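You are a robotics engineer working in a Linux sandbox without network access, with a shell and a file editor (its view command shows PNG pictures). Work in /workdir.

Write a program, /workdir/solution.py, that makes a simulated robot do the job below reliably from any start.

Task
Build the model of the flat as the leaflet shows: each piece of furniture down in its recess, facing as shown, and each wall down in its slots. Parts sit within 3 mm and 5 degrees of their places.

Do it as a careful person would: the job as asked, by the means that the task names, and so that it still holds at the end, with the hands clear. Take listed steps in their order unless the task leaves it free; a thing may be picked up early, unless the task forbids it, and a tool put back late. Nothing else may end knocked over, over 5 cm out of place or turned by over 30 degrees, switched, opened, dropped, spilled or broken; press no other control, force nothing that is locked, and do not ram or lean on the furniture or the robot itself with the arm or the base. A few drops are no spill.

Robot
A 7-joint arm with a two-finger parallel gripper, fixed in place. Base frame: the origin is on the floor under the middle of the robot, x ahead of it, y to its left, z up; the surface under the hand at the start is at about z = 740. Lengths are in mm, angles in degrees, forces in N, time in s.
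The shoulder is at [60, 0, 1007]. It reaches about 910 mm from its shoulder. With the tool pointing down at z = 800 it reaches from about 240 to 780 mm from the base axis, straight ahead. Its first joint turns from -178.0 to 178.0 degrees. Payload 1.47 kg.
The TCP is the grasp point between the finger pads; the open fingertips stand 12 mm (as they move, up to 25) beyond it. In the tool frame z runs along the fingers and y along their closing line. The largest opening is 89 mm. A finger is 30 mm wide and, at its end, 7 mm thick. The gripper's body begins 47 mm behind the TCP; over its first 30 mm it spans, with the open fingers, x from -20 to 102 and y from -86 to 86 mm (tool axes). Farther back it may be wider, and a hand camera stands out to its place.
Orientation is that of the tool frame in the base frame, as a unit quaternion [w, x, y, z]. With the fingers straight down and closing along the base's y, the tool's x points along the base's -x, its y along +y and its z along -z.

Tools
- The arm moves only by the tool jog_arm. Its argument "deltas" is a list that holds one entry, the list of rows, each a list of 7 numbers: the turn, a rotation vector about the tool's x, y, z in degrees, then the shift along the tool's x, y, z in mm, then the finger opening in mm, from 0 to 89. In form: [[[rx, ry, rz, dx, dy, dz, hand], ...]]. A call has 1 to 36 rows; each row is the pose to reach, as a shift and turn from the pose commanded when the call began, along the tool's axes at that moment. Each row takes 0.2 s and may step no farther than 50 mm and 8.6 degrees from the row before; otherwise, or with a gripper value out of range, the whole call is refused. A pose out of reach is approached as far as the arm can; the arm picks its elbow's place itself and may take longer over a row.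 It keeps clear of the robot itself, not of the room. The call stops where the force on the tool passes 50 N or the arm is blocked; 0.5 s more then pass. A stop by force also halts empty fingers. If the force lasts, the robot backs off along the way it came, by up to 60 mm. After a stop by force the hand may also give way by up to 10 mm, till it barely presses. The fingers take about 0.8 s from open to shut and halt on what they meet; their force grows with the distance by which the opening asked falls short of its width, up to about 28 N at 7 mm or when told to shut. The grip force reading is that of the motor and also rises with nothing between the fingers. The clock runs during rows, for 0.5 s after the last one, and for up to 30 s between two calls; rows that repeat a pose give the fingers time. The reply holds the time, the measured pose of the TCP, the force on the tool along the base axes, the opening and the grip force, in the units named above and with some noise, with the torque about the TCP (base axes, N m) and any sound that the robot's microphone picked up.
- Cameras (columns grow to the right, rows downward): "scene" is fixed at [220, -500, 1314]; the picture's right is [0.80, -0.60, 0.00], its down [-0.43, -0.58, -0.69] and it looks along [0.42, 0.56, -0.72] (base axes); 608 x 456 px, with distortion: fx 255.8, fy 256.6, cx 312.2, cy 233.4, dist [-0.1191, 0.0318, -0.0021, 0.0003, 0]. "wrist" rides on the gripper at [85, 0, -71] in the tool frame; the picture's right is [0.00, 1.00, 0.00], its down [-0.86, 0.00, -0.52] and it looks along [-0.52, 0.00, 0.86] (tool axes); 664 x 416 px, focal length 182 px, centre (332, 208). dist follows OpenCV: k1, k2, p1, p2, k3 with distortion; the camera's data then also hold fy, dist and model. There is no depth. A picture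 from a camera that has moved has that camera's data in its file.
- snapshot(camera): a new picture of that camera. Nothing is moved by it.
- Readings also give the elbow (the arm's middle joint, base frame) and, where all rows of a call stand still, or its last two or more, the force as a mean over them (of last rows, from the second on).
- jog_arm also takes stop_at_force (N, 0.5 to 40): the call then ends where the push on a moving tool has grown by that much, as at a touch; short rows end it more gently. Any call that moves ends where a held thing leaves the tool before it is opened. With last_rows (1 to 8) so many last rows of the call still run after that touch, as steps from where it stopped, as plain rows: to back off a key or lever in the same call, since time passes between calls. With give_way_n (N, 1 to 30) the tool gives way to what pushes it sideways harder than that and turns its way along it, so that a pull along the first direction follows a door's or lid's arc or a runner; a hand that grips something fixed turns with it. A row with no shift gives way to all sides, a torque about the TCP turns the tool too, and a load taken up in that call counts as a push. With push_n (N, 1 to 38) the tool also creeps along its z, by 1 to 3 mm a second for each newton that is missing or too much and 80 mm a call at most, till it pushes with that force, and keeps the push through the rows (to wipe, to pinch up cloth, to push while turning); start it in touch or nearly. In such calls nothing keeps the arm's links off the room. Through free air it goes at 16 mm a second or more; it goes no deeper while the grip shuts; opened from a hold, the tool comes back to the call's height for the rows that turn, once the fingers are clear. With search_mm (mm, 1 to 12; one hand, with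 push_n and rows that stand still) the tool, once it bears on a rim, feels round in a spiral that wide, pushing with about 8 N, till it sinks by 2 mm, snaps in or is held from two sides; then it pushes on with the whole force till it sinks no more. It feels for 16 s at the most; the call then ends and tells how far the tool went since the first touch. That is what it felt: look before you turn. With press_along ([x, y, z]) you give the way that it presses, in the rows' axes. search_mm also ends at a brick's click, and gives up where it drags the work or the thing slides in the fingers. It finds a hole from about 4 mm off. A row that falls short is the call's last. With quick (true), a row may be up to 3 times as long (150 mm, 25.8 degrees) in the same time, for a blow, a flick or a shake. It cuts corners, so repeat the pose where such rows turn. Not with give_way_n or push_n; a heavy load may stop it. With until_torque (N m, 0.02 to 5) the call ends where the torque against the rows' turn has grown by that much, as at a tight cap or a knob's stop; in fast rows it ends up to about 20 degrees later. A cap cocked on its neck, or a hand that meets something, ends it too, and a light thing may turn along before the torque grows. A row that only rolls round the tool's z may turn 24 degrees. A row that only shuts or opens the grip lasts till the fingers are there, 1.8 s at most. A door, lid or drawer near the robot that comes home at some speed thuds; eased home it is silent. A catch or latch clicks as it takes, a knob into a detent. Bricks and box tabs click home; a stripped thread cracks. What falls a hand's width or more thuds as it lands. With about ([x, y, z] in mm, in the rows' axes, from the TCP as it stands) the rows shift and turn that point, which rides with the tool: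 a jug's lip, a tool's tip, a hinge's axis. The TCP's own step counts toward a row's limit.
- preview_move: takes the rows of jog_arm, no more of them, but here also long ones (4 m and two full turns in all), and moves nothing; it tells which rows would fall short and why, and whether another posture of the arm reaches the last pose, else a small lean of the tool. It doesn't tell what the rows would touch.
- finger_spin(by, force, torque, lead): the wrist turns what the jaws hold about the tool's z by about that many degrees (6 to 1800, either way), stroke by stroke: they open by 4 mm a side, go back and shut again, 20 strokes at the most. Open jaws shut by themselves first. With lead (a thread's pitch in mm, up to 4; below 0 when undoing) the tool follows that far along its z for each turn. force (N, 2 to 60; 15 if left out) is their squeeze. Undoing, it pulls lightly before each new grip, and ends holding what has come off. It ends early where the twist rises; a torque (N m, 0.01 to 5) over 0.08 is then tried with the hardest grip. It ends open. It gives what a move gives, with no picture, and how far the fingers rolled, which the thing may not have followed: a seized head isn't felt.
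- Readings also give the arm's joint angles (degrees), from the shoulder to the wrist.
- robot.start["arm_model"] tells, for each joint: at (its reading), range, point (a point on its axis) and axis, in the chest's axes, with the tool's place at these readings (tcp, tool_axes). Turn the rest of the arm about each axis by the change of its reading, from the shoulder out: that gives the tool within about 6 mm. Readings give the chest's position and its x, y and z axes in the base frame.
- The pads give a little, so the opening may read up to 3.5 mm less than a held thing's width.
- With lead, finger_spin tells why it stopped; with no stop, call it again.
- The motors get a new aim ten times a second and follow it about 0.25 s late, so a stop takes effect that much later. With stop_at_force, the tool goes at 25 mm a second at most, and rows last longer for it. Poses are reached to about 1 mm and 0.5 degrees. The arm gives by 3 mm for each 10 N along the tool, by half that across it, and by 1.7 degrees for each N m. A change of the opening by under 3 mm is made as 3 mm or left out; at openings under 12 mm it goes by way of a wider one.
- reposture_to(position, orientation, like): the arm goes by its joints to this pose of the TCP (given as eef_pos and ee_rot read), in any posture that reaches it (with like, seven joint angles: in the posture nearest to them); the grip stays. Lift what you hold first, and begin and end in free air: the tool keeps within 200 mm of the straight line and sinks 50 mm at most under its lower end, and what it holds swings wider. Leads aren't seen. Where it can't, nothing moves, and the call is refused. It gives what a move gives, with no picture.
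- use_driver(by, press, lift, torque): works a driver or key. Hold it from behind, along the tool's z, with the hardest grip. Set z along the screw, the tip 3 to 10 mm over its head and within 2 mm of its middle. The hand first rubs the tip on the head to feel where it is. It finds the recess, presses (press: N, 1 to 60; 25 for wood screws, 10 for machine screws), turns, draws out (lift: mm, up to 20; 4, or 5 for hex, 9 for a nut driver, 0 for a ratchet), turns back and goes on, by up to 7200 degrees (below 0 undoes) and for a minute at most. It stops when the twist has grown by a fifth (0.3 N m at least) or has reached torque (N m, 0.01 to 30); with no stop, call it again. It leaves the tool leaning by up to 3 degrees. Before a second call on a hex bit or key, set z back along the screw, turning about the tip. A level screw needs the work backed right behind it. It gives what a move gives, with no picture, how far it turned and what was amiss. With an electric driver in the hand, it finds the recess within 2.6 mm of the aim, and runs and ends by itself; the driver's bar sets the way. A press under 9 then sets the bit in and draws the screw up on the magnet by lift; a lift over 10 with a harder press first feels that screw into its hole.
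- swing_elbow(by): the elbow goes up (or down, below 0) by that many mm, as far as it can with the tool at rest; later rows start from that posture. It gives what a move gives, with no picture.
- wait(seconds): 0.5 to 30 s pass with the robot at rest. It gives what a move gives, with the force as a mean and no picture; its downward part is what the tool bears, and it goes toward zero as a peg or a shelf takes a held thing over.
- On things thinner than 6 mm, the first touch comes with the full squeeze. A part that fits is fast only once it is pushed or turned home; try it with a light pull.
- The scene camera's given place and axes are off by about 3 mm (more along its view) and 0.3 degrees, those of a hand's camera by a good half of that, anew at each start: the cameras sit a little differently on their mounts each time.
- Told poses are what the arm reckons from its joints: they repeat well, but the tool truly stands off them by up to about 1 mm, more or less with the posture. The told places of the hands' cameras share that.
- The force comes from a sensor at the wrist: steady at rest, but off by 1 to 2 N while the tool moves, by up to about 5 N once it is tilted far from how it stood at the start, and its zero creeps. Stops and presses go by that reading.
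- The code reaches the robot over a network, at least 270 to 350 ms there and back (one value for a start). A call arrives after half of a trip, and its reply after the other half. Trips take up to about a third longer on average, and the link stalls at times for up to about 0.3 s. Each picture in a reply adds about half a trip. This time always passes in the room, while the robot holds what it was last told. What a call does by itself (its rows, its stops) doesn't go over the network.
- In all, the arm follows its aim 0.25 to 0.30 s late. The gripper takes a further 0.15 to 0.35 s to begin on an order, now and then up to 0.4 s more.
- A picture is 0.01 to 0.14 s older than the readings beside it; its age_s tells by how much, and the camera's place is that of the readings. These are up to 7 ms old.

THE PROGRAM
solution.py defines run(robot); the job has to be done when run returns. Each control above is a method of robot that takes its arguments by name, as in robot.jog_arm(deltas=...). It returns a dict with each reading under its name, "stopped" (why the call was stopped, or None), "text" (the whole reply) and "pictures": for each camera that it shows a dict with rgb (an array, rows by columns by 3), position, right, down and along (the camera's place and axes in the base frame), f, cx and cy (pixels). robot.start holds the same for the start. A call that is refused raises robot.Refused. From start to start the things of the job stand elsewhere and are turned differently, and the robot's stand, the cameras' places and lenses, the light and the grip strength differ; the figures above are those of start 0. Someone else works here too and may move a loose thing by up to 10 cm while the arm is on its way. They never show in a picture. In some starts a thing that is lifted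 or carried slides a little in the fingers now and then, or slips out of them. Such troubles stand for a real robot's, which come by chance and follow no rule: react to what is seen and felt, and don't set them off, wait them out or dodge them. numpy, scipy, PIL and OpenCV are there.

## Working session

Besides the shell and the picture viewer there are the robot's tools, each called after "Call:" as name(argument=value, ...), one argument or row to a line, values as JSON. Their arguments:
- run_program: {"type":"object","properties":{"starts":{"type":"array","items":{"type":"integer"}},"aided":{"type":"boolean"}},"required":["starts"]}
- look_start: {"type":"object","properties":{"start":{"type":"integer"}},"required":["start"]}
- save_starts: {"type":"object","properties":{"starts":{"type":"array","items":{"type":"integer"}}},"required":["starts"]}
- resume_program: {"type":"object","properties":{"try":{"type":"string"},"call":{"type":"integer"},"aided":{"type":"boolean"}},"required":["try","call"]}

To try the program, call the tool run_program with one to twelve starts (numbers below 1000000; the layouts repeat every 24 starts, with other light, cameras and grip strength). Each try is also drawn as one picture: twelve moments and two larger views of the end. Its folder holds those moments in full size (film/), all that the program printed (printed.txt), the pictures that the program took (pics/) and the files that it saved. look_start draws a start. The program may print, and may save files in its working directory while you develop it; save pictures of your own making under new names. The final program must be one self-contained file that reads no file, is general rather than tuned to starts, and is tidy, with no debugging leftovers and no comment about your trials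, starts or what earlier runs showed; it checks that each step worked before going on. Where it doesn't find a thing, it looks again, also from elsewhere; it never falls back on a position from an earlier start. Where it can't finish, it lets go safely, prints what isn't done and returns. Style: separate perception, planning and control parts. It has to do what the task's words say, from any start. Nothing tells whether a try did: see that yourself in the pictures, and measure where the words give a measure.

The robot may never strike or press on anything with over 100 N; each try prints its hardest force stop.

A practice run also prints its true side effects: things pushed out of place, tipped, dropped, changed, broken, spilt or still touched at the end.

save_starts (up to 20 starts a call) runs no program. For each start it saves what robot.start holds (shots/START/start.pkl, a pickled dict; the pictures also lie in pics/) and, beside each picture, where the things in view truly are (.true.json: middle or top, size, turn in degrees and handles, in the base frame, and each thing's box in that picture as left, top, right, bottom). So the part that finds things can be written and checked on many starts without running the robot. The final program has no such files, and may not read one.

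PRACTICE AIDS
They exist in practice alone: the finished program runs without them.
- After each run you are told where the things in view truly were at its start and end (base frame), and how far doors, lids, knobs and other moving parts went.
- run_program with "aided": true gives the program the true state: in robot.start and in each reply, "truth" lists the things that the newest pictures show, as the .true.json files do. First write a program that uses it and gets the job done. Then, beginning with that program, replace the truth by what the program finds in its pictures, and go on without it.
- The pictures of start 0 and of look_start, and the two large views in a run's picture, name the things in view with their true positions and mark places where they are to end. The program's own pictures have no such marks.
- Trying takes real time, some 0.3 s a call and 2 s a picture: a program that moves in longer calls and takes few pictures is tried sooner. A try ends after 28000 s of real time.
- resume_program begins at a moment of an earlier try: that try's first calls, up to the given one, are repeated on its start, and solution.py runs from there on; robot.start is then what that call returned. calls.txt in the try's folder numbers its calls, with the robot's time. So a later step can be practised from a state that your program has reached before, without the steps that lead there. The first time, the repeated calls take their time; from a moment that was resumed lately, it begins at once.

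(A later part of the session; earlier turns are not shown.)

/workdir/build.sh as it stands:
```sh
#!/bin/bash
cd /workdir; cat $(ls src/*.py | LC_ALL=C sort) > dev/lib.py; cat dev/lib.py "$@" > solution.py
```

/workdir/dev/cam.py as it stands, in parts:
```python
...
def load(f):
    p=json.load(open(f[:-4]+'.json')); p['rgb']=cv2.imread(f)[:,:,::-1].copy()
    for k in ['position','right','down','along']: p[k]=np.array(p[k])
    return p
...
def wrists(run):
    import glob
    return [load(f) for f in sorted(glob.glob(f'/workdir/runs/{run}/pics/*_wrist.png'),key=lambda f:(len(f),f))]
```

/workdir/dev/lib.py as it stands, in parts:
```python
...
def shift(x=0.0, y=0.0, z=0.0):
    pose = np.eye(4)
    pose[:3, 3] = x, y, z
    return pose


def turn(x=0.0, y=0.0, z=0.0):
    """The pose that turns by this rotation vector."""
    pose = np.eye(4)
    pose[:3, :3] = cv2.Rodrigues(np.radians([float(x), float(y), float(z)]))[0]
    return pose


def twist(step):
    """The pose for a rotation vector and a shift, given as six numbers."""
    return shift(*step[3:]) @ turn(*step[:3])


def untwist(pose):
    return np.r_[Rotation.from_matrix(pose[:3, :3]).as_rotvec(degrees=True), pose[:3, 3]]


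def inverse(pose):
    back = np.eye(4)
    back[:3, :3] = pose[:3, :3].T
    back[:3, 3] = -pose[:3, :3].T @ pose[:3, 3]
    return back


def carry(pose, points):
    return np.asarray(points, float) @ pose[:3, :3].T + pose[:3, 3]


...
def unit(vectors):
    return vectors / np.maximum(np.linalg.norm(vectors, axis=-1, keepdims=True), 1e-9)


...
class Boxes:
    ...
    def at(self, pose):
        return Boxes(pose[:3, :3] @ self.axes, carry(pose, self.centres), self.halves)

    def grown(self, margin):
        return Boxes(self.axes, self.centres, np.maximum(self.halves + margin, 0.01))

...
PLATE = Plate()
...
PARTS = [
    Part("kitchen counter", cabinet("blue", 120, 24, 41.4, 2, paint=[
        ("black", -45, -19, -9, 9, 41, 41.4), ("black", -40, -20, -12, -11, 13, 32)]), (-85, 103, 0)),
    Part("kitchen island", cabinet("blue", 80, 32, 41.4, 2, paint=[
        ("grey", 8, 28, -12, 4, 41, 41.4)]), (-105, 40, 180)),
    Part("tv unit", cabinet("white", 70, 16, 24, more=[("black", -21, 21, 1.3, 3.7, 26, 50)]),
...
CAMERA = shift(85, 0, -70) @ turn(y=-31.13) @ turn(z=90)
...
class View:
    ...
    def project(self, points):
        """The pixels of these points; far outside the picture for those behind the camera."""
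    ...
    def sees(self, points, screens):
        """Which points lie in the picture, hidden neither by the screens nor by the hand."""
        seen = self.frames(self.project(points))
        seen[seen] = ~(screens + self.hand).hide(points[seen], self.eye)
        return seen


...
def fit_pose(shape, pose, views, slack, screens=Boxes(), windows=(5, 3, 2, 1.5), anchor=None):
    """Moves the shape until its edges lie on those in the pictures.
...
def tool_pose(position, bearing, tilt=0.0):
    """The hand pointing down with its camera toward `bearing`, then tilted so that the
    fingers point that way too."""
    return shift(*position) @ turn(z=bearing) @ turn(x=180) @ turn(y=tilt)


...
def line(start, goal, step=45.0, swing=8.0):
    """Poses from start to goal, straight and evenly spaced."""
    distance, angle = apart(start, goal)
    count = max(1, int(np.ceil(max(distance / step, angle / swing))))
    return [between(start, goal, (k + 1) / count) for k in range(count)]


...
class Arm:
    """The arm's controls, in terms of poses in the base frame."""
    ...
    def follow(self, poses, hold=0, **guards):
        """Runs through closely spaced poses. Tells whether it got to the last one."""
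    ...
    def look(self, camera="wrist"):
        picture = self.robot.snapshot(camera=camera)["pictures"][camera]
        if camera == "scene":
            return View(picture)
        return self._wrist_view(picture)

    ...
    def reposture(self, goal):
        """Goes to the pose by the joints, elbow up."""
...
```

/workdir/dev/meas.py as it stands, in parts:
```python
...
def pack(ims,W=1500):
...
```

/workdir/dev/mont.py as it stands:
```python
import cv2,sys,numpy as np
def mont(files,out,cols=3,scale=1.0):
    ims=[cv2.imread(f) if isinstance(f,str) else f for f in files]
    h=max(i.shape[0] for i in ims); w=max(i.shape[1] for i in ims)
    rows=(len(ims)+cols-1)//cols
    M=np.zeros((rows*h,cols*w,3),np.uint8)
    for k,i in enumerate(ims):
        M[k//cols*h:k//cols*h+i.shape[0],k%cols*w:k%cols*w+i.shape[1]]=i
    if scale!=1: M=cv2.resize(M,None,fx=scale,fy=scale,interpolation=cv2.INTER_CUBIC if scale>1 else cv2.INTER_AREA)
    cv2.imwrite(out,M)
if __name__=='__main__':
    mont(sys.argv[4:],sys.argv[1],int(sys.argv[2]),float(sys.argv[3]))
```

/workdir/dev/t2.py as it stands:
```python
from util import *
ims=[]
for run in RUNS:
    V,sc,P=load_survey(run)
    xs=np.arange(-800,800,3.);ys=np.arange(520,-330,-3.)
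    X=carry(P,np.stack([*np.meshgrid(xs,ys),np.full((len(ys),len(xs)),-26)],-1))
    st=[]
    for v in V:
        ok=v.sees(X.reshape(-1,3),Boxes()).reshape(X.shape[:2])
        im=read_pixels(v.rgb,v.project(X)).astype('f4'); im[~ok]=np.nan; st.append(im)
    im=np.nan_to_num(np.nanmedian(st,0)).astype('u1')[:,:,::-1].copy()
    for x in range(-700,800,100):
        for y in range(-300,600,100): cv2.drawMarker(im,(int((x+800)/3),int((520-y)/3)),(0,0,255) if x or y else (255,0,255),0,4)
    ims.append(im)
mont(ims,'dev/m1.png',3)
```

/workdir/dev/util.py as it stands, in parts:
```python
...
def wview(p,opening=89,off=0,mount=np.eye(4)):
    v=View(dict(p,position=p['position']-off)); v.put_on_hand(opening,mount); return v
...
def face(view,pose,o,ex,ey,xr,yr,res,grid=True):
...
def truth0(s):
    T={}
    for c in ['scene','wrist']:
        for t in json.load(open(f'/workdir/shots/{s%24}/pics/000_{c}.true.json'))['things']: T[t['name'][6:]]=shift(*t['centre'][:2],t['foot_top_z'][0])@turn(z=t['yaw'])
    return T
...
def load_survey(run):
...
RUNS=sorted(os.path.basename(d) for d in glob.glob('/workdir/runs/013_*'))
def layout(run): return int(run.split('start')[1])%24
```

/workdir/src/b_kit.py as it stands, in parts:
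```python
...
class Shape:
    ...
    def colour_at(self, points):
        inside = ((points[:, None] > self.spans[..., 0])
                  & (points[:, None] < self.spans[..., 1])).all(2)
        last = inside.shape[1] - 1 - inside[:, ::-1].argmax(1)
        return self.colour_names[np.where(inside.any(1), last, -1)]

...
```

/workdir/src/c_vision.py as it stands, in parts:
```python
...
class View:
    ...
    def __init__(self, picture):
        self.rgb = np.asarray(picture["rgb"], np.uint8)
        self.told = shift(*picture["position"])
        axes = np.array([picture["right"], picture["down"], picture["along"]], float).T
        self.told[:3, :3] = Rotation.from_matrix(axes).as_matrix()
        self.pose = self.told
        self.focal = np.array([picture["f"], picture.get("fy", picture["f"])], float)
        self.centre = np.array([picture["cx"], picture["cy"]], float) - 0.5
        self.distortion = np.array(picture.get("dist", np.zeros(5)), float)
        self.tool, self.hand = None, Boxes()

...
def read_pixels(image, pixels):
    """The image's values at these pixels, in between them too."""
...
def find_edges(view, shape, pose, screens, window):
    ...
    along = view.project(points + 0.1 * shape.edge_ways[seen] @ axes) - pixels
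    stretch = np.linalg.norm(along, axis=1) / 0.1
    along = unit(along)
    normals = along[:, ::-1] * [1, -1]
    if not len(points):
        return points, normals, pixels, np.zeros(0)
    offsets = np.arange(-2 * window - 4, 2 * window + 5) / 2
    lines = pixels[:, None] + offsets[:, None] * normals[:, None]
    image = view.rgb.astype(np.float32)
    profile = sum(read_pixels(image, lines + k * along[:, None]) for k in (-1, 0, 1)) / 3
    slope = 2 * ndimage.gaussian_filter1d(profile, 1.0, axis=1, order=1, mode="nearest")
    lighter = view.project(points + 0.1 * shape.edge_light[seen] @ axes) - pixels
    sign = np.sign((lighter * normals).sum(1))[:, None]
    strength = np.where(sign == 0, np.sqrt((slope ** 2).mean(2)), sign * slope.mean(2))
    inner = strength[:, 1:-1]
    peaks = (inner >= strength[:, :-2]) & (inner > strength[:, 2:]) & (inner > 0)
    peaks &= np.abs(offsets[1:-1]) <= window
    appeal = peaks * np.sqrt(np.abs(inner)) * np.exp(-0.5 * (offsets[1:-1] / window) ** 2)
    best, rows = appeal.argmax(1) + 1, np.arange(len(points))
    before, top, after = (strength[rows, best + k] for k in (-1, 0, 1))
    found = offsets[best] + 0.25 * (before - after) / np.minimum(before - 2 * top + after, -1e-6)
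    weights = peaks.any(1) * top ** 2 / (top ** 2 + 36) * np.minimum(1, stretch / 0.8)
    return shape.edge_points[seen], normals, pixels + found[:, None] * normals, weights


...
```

```bash
cd /workdir && python3 - <<'EOF'
s=open('src/c_vision.py').read()
s=s.replace('''        self.told = shift(*picture["position"])
''','''        self.light = (self.rgb / np.float32(255)) ** 2.2
        self.told = shift(*picture["position"])
''')
s=s.replace('''    image = view.rgb.astype(np.float32)
    profile = sum(read_pixels(image, lines + k * along[:, None]) for k in (-1, 0, 1)) / 3
''','''    profile = sum(read_pixels(view.light, lines + k * along[:, None]) for k in (-1, 0, 1)) / 3
''')
s=s.replace('''    appeal = peaks * np.sqrt(np.abs(inner)) * np.exp(-0.5 * (offsets[1:-1] / window) ** 2)
''','''    contrast = np.abs(strength) * 116 / (profile.mean(2) + 0.003) ** 0.55
    appeal = peaks * np.sqrt(contrast[:, 1:-1]) * np.exp(-0.5 * (offsets[1:-1] / window) ** 2)
''')
s=s.replace("np.minimum(before - 2 * top + after, -1e-6)","np.minimum(before - 2 * top + after, -1e-9)")
s=s.replace("    weights = peaks.any(1) * top ** 2 / (top ** 2 + 36) * np.minimum(1, stretch / 0.8)\n","""    weights = peaks.any(1) * np.minimum(1, stretch / 0.8) / (1 + 36 / (contrast[rows, best] ** 2 + 1e-3))
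""")
open('src/c_vision.py','w').write(s)
EOF
./build.sh dev/x_survey.py; rm -f runs/*/survey.pkl dev/m1.png; python3 -W ignore dev/t2.py
```

```text
013_start25 9 [ 0.08 -0.03  0.13 -0.41  1.15  1.74] [-45.08 331.15 400.8 ] rms [0.03 0.06 0.02 0.34 0.21 0.4 ] free z 767.21
013_start26 9 [ 0.06  0.06 -0.05 -0.33  0.08  2.1 ] [-44.95 366.75 366.85] rms [0.06 0.05 0.02 0.18 0.14 0.21] free z 766.65
013_start31 10 [ 0.03  0.07  0.13 -0.29  0.58  1.28] [-44.99 436.66 366.78] rms [0.05 0.06 0.01 0.24 0.1  0.29] free z 766.24
013_start35 9 [-0.    0.05 -0.01 -1.23 -0.97  0.09] [-90.   518.19  99.72] rms [0.02 0.04 0.02 0.23 0.18 0.34] free z 766.3
013_start41 10 [ 0.06  0.17 -0.15 -1.38  0.36  2.38] [-44.99 401.21 330.58] rms [0.05 0.06 0.02 0.23 0.18 0.14] free z 765.93
013_start44 9 [-0.06 -0.23  0.12  0.49 -0.85  1.9 ] [-90.01 468.14 -50.15] rms [0.03 0.03 0.02 0.16 0.11 0.24] free z 766.89
013_start45 9 [-0.06 -0.01  0.09 -0.24 -1.9   3.28] [-44.98 367.   366.71] rms [0.04 0.07 0.04 0.41 0.2  0.4 ] free z 768.23
013_start46 9 [-0.02 -0.06 -0.27 -1.22  1.41 -1.3 ] [-44.88 366.29 366.83] rms [0.14 0.07 0.07 0.59 0.44 0.96] free z 765.02
```

View /workdir/dev/m1.png

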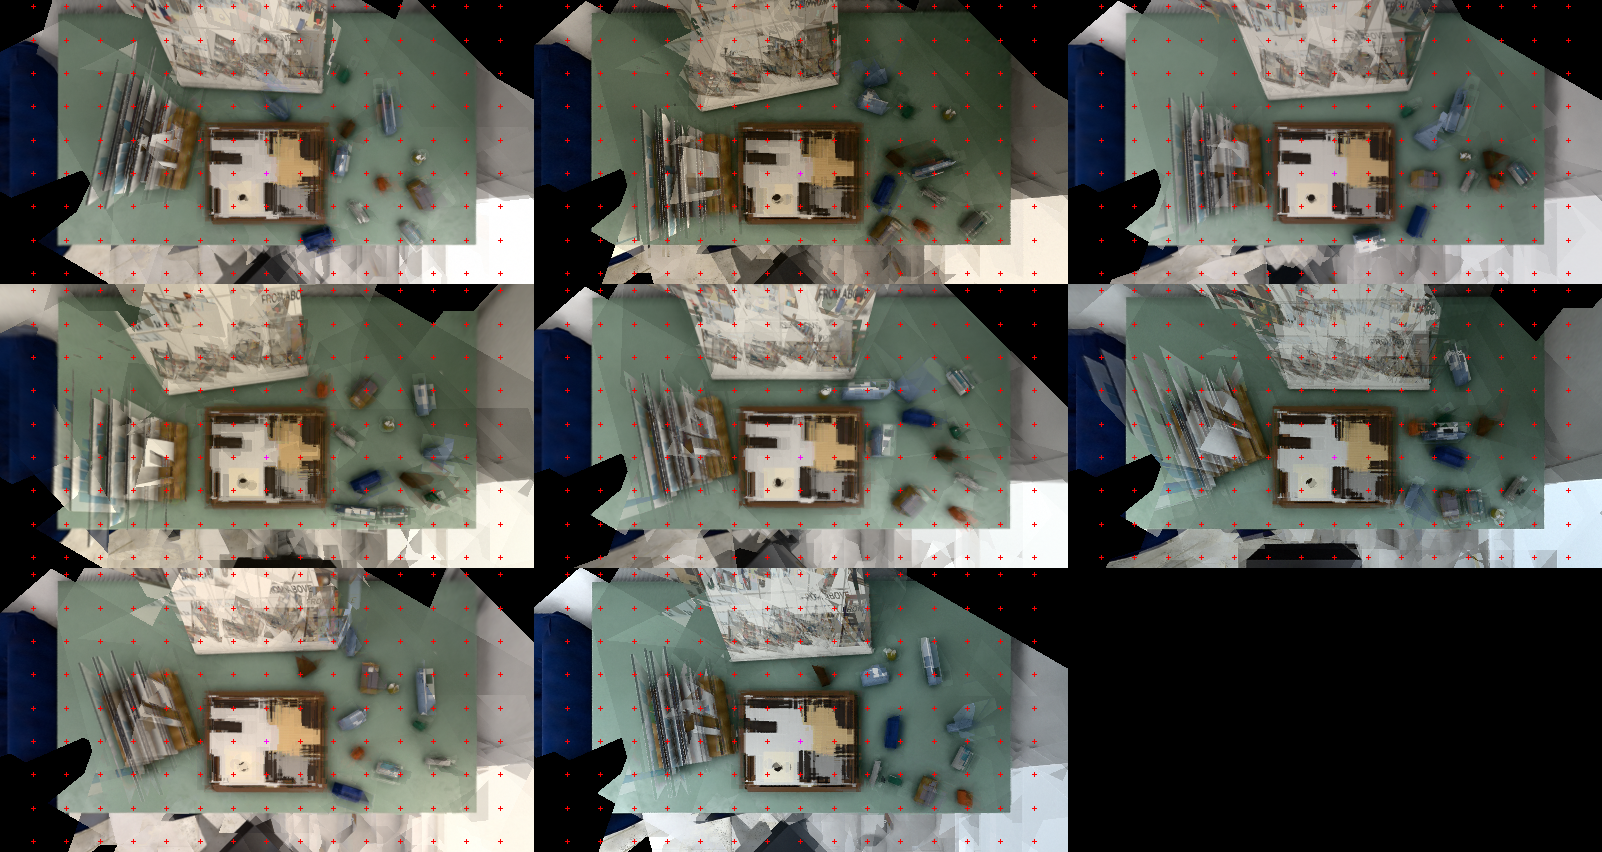

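```bash
cd /workdir && cat > dev/t5.py <<'EOF'
from util import *
FUR=[p for p in PARTS if not p.is_wall]
allp={}
err={p.name:[] for p in FUR}
for run in RUNS:
    V,sc,P=load_survey(run); T=truth0(layout(run))
    poses={}
    for p in FUR:
        scr=sum((q.shape.blocks.at(T[q.name]) for q in FUR if q is not p),PLATE.blocks.at(P))
        f=fit_pose(p.shape,T[p.name],V[5:],[.01,.01,3,3,3,2],scr,windows=(3,2,1.5))
        poses[p.name]=f.pose
        d=untwist(inverse(T[p.name])@f.pose); err[p.name].append([*d[2:],f.share,f.count,*(f.pose-T[p.name])[:2,3]])
    allp[run]=poses
pickle.dump(allp,open('dev/poses.pkl','wb'))
for n,e in err.items(): print(f'{n:16s}',np.mean(e,0)[:6],np.std(e,0)[:5])
print(np.mean(list(err.values()),0)[:,[3,6,7]])
EOF
python3 dev/t5.py
```

```text
kitchen counter  [   0.11    0.11   -0.05   -0.43    0.86 1013.  ] [0.22 0.82 0.79 0.7  0.05]
kitchen island   [  0.15   0.09  -0.12  -0.22   0.87 787.25] [0.23 0.58 0.55 0.25 0.06]
tv unit          [ -0.06   0.26   0.42  -0.62   0.71 632.38] [0.27 0.54 0.76 0.47 0.07]
coffee table     [ -0.     0.29  -0.24  -1.13   0.89 169.5 ] [0.   0.62 0.82 0.34 0.03]
sofa             [ -0.     0.02   0.01  -0.69   0.76 867.75] [0.3  0.48 0.52 0.5  0.02]
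desk             [  0.05   0.2    0.08  -0.74   0.79 538.38] [0.38 0.81 0.42 0.5  0.04]
washstand        [  0.2   -0.22   0.28  -0.45   0.82 481.62] [0.19 0.43 0.88 0.56 0.06]
bathtub          [  0.04   0.05  -0.22  -1.18   0.87 664.88] [0.24 0.59 0.6  0.52 0.04]
bed              [   0.02   -0.07   -0.06   -0.49    0.74 1089.  ] [0.35 0.42 0.73 0.63 0.04]
wardrobe         [ -0.3   -0.31  -0.31  -1.22   0.79 661.25] [0.4  0.45 0.69 0.24 0.05]
larder           [  0.04  -0.09   0.1   -1.08   0.85 692.88] [0.28 0.69 0.75 0.34 0.04]
[[-0.39 -0.29 -0.95]
 [-0.94  0.67  0.71]
 [-0.93 -0.49  0.55]
 [-0.81  0.26 -0.21]
 [-0.69 -0.52  0.01]
 [-0.56  0.06  0.07]
 [-0.19  0.76  0.42]
 [-1.51  0.3   1.17]]
```

```bash
cd /workdir && cat > dev/t6.py <<'EOF'
from util import *
FUR=[p for p in PARTS if not p.is_wall]
allp=pickle.load(open('dev/poses.pkl','rb'))
def tone(L):
    g=np.log(L+0.004); return np.stack([g[...,0]-g[...,1],g[...,2]-g[...,1],g.mean(-1)],-1)
D={}
for run in RUNS:
    V,sc,P=load_survey(run); T=allp[run]; tt=[]
    for v in V[3:]:
        F=tone(v.light); m=(F[...,0]<-0.15)&(F[...,1]<-0.02)&(F[...,0]>-1.0)
        t=np.median(F[m],0); tt.append(t); F=F-t
        D.setdefault(('table',1),[]).append(F[m][::200])
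        for p in FUR:
            scr=sum((q.shape.blocks.grown(0 if q is not p else -.05).at(T[q.name]) for q in FUR),PLATE.blocks.at(P))
            sh=p.shape; X=carry(T[p.name],sh.face_points); N=sh.face_normals@T[p.name][:3,:3].T
            d=unit(v.eye-X); ok=((d*N).sum(1)>.3)&(np.linalg.norm(v.eye-X,axis=1)<450)
            ok[ok]=v.sees(X[ok],scr)
            f=read_pixels(F,v.project(X[ok])) if ok.any() else np.zeros((0,3))
            for c in set(sh.face_colours):
                for up in (0,1):
                    D.setdefault((str(c),up),[]).append(f[(sh.face_colours[ok]==c)&((N[ok,2]>.5)==up)])
    print(run,np.mean(tt,0),np.std(tt,0))
ims=[np.full((500,500,3),255,'u1') for _ in range(4)]
col=dict(table=(90,140,90),white=(200,200,200),blue=(230,160,110),navy=(140,30,10),orange=(0,110,255),brown=(20,50,110),oak=(80,170,220),green=(40,90,0),black=(0,0,0),grey=(160,100,160),teal=(190,190,0),yellow=(0,230,230))
for (c,up),f in sorted(D.items()):
    f=np.concatenate(f); D[c,up]=f
    if len(f)<10: continue
    print(f'{c:7s}',up,len(f),np.median(f,0),np.percentile(f,16,0),np.percentile(f,84,0))
    for q in f[np.random.choice(len(f),400)]:
        cv2.circle(ims[2*(1-up)],(int(150+q[0]*100),int(300-q[1]*100)),1,col[c],-1)
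        cv2.circle(ims[2*(1-up)+1],(int(150+q[0]*100),int(200-q[2]*80)),1,col[c],-1)
pickle.dump(D,open('dev/colours.pkl','wb'))
mont(ims,'dev/m1.png',2)
EOF
python3 dev/t6.py
```

```text
013_start25 [-0.31 -0.32 -1.92] [0.03 0.03 0.3 ]
013_start26 [-0.35 -0.58 -2.9 ] [0.05 0.07 0.31]
013_start31 [-0.37 -0.24 -2.23] [0.02 0.01 0.15]
013_start35 [-0.31 -0.49 -2.35] [0.04 0.05 0.37]
013_start41 [-0.36 -0.29 -2.04] [0.04 0.03 0.25]
013_start44 [-0.53 -0.28 -2.68] [0.05 0.06 0.42]
013_start45 [-0.24 -0.33 -1.8 ] [0.01 0.01 0.18]
013_start46 [-0.52 -0.17 -2.13] [0.02 0.01 0.14]
black   0 3135 [ 0.42  0.27 -2.7 ] [ 0.21  0.1  -3.21] [ 1.02  0.42 -1.86]
black   1 2535 [ 0.4   0.29 -1.83] [ 0.26  0.16 -2.72] [ 0.53  0.42 -0.03]
blue    0 36896 [-0.    0.61 -0.09] [-0.2   0.53 -1.18] [0.1  0.74 0.59]
blue    1 5456 [0.14 0.57 1.  ] [0.09 0.53 0.82] [0.17 0.68 1.32]
brown   0 11621 [ 1.13 -0.52 -2.16] [ 0.78 -0.92 -2.63] [ 1.31 -0.09 -1.61]
brown   1 4371 [ 1.21 -0.54 -1.12] [ 0.85 -0.73 -1.48] [ 1.32 -0.24 -0.62]
green   0 3212 [-0.92 -0.29 -1.9 ] [-1.35 -0.43 -2.48] [-0.16 -0.09 -1.13]
grey    0 923 [ 0.55  0.26 -1.53] [ 0.43 -0.04 -2.29] [ 0.72  0.43 -0.88]
grey    1 11556 [ 0.43  0.39 -0.08] [ 0.34  0.3  -0.41] [0.49 0.46 0.46]
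navy    0 8231 [-0.13  1.61 -2.3 ] [-0.47  0.9  -2.79] [ 0.18  1.86 -1.77]
navy    1 10538 [-0.21  1.7  -1.37] [-0.51  1.19 -1.99] [ 0.09  1.94 -0.67]
oak     0 6470 [ 0.91 -0.98 -1.37] [ 0.69 -1.34 -2.05] [ 1.   -0.53 -0.58]
oak     1 776 [ 0.74 -0.3   0.17] [ 0.57 -0.55 -1.13] [0.86 0.03 0.81]
orange  0 4326 [ 1.94 -1.16 -1.37] [ 1.51 -1.47 -1.85] [ 2.1  -0.59 -0.86]
orange  1 2709 [ 1.87 -0.92 -0.57] [ 1.54 -1.29 -1.09] [ 2.07 -0.43 -0.01]
table   1 22249 [ 0.  0. -0.] [-0.07 -0.07 -0.53] [0.08 0.07 0.51]
white   0 8802 [0.35 0.17 0.16] [ 0.26  0.06 -0.9 ] [0.41 0.25 0.93]
white   1 27190 [0.41 0.23 1.61] [0.35 0.19 1.34] [0.47 0.34 1.91]
yellow  0 1190 [ 0.42 -1.24 -1.44] [ 0.27 -1.9  -1.79] [ 0.5  -0.52 -0.78]
```

View /workdir/dev/m1.png

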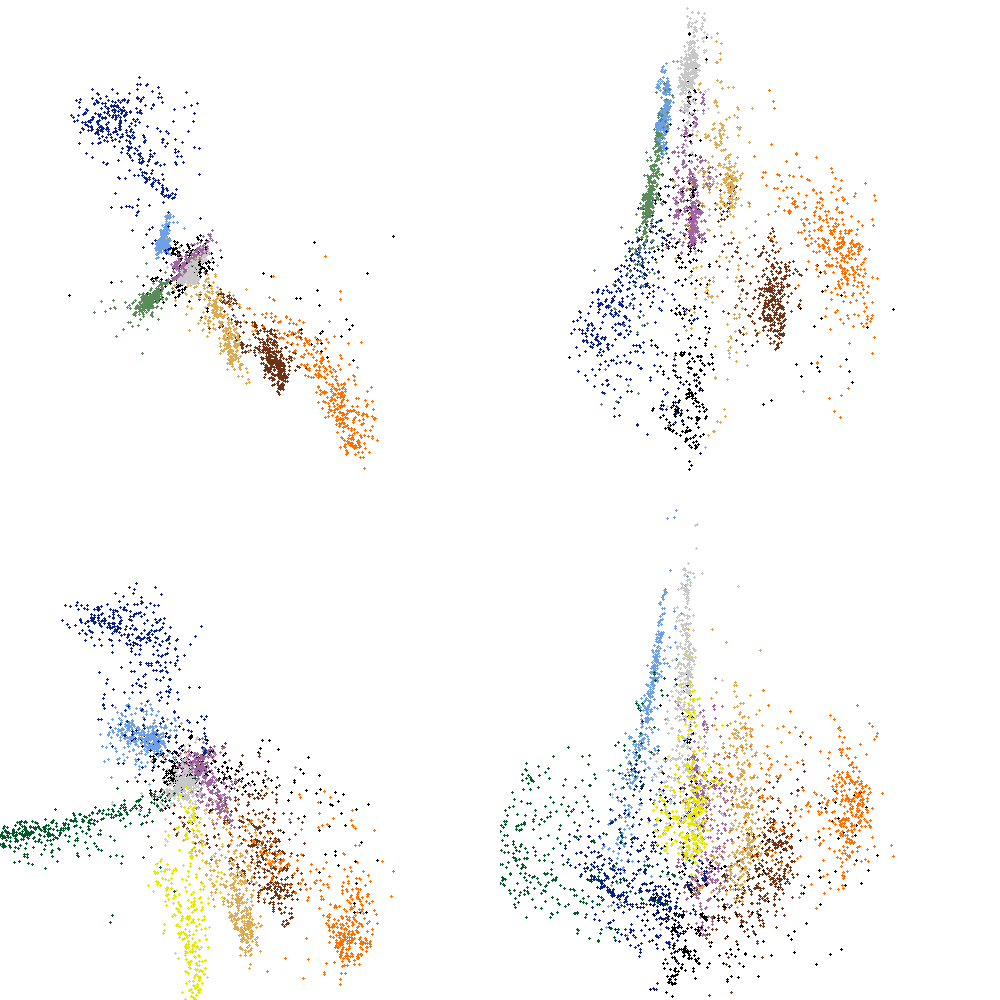

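```bash
cd /workdir && python3 - <<'EOF'
s=open('src/b_kit.py').read()
s=s.replace("np.where(inside.any(1), last, -1)","np.where(inside[:, :len(self.blocks)].any(1), last, -1)")
open('src/b_kit.py','w').write(s)
EOF
cat > dev/x_walls.py <<'EOF'


def run(robot):
    arm = Arm(robot)
    W = shift(567, 458, 748) @ turn(z=5)
    arm.reposture(tool_pose([400, 300, 1050], 120))
    for pt, bearing, tilt, dist in [((0, 0, 50), 95, -25, 240), ((-60, 0, 50), 95, -25, 200), ((0, -40, 70), 95, -5, 220), ((-50, -80, 80), -85, -5, 190), ((0, -150, 60), -85, -15, 230), ((-60, -100, 20), 170, -20, 260)]:
        ahead = CAMERA[:3, 3] + dist * turn(y=-19)[:3, 2]
        goal = tool_pose(carry(W, pt), bearing, tilt) @ shift(*-ahead)
        up = shift(z=max(0, 960 - goal[2, 3])) @ goal
        a = arm.reposture(up); arm.follow(line(arm.aim, goal), hold=2); arm.look(); print(a, arm.stopped, goal[:3, 3].round())
        arm.follow(line(arm.aim, up))
    print(np.median(arm.offsets, axis=0).round(2).tolist())
EOF
./build.sh dev/x_walls.py
```

```text
(no output)
```

Call:
run_program(
  starts=[0],
)

```text
start 0: the program ran to its end; ended at 36 s after 25 calls; force stops 0; side effects: none; picture: runs/014_start0/film.png
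truly, at the start (base frame, mm): model sofa middle [384.0, -235.0, 757.0], turned 16.0 degrees; model coffee table middle [380.0, -438.0, 751.0], turned 80.0 degrees; model tv unit middle [509.0, -488.0, 765.0], turned -95.0 degrees; model bed middle [377.0, -352.0, 760.0], turned 98.0 degrees; model bathtub middle [337.0, -87.0, 754.0], turned -92.0 degrees; model washstand middle [735.0, -418.0, 760.0], turned -16.0 degrees; model desk middle [652.0, -309.0, 765.0], turned -7.0 degrees; model kitchen island middle [557.0, -232.0, 761.0], turned -33.0 degrees; model kitchen counter middle [550.0, -329.0, 761.0], turned -161.0 degrees; model larder middle [753.0, -214.0, 783.0], turned -98.0 degrees; model wardrobe middle [720.0, -327.0, 781.0], turned 29.0 degrees; model long inner wall middle [580.0, 299.0, 798.0], turned 5.0 degrees; model short inner wall middle [583.0, 259.0, 798.0], turned 5.0 degrees; model entrance wall middle [573.0, 378.0, 798.0], turned 5.0 degrees; model side wall middle [577.0, 338.0, 798.0], turned 5.0 degrees; model back wall middle [567.0, 458.0, 798.0], turned 5.0 degrees
truly, at the end (base frame, mm): model sofa middle [384.0, -235.0, 757.0], turned 16.0 degrees; model coffee table middle [380.0, -438.0, 751.0], turned 80.0 degrees; model tv unit middle [509.0, -488.0, 765.0], turned -95.0 degrees; model bed middle [377.0, -352.0, 760.0], turned 98.0 degrees; model bathtub middle [337.0, -87.0, 754.0], turned -92.0 degrees; model washstand middle [735.0, -418.0, 760.0], turned -16.0 degrees; model desk middle [652.0, -309.0, 765.0], turned -7.0 degrees; model kitchen island middle [557.0, -232.0, 761.0], turned -33.0 degrees; model kitchen counter middle [550.0, -329.0, 761.0], turned -161.0 degrees; model larder middle [753.0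, -214.0, 783.0], turned -98.0 degrees; model wardrobe middle [720.0, -327.0, 781.0], turned 29.0 degrees; model long inner wall middle [580.0, 299.0, 798.0], turned 5.0 degrees; model short inner wall middle [583.0, 259.0, 798.0], turned 5.0 degrees; model entrance wall middle [573.0, 378.0, 798.0], turned 5.0 degrees; model side wall middle [577.0, 338.0, 798.0], turned 5.0 degrees; model back wall middle [567.0, 458.0, 798.0], turned 5.0 degrees
False None [562. 518. 943.]
False None [504. 485. 914.]
True None [571. 417. 957.]
True None [523. 387. 939.]
True None [583. 280. 953.]
True None [457. 364. 933.]
[-0.47, -0.58, 0.01]
```

```bash
cd /workdir && cat > dev/t7.py <<'EOF'
from util import *
from meas import pack
V=[wview(p,89,np.array([-0.47,-0.58,0.01]),twist([-0.17,0.08,-0.15,0.4,-1.2,0.9])) for p in cam.wrists('014_start0')[1:]]
W=shift(567,458,748)@turn(z=5)
ims=[v.rgb[:,:,::-1].copy() for v in (V[0],V[5])]
def wf(v,k,side,L,lo=-10): return face(v,W@shift(0,-40*k,0),(0,3*side,0),(1,0,0),(0,0,1),(-L/2-8,L/2+8),(lo,108),0.45)
ims+=[wf(V[0],0,1,312),wf(V[2],1,1,312),wf(V[3],1,-1,312,30),wf(V[4],3,-1,238,30),wf(V[4],4,-1,238,30),wf(V[4],5,-1,110,-10)]
cv2.imwrite('dev/m1.png',pack(ims))
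EOF
cd dev && sed -i 's#^V=pickle.load(open(.dev/V0.pkl.,.rb.))#V=None#' meas.py && cd .. && python3 dev/t7.py && echo ok
```

```text
ok
```

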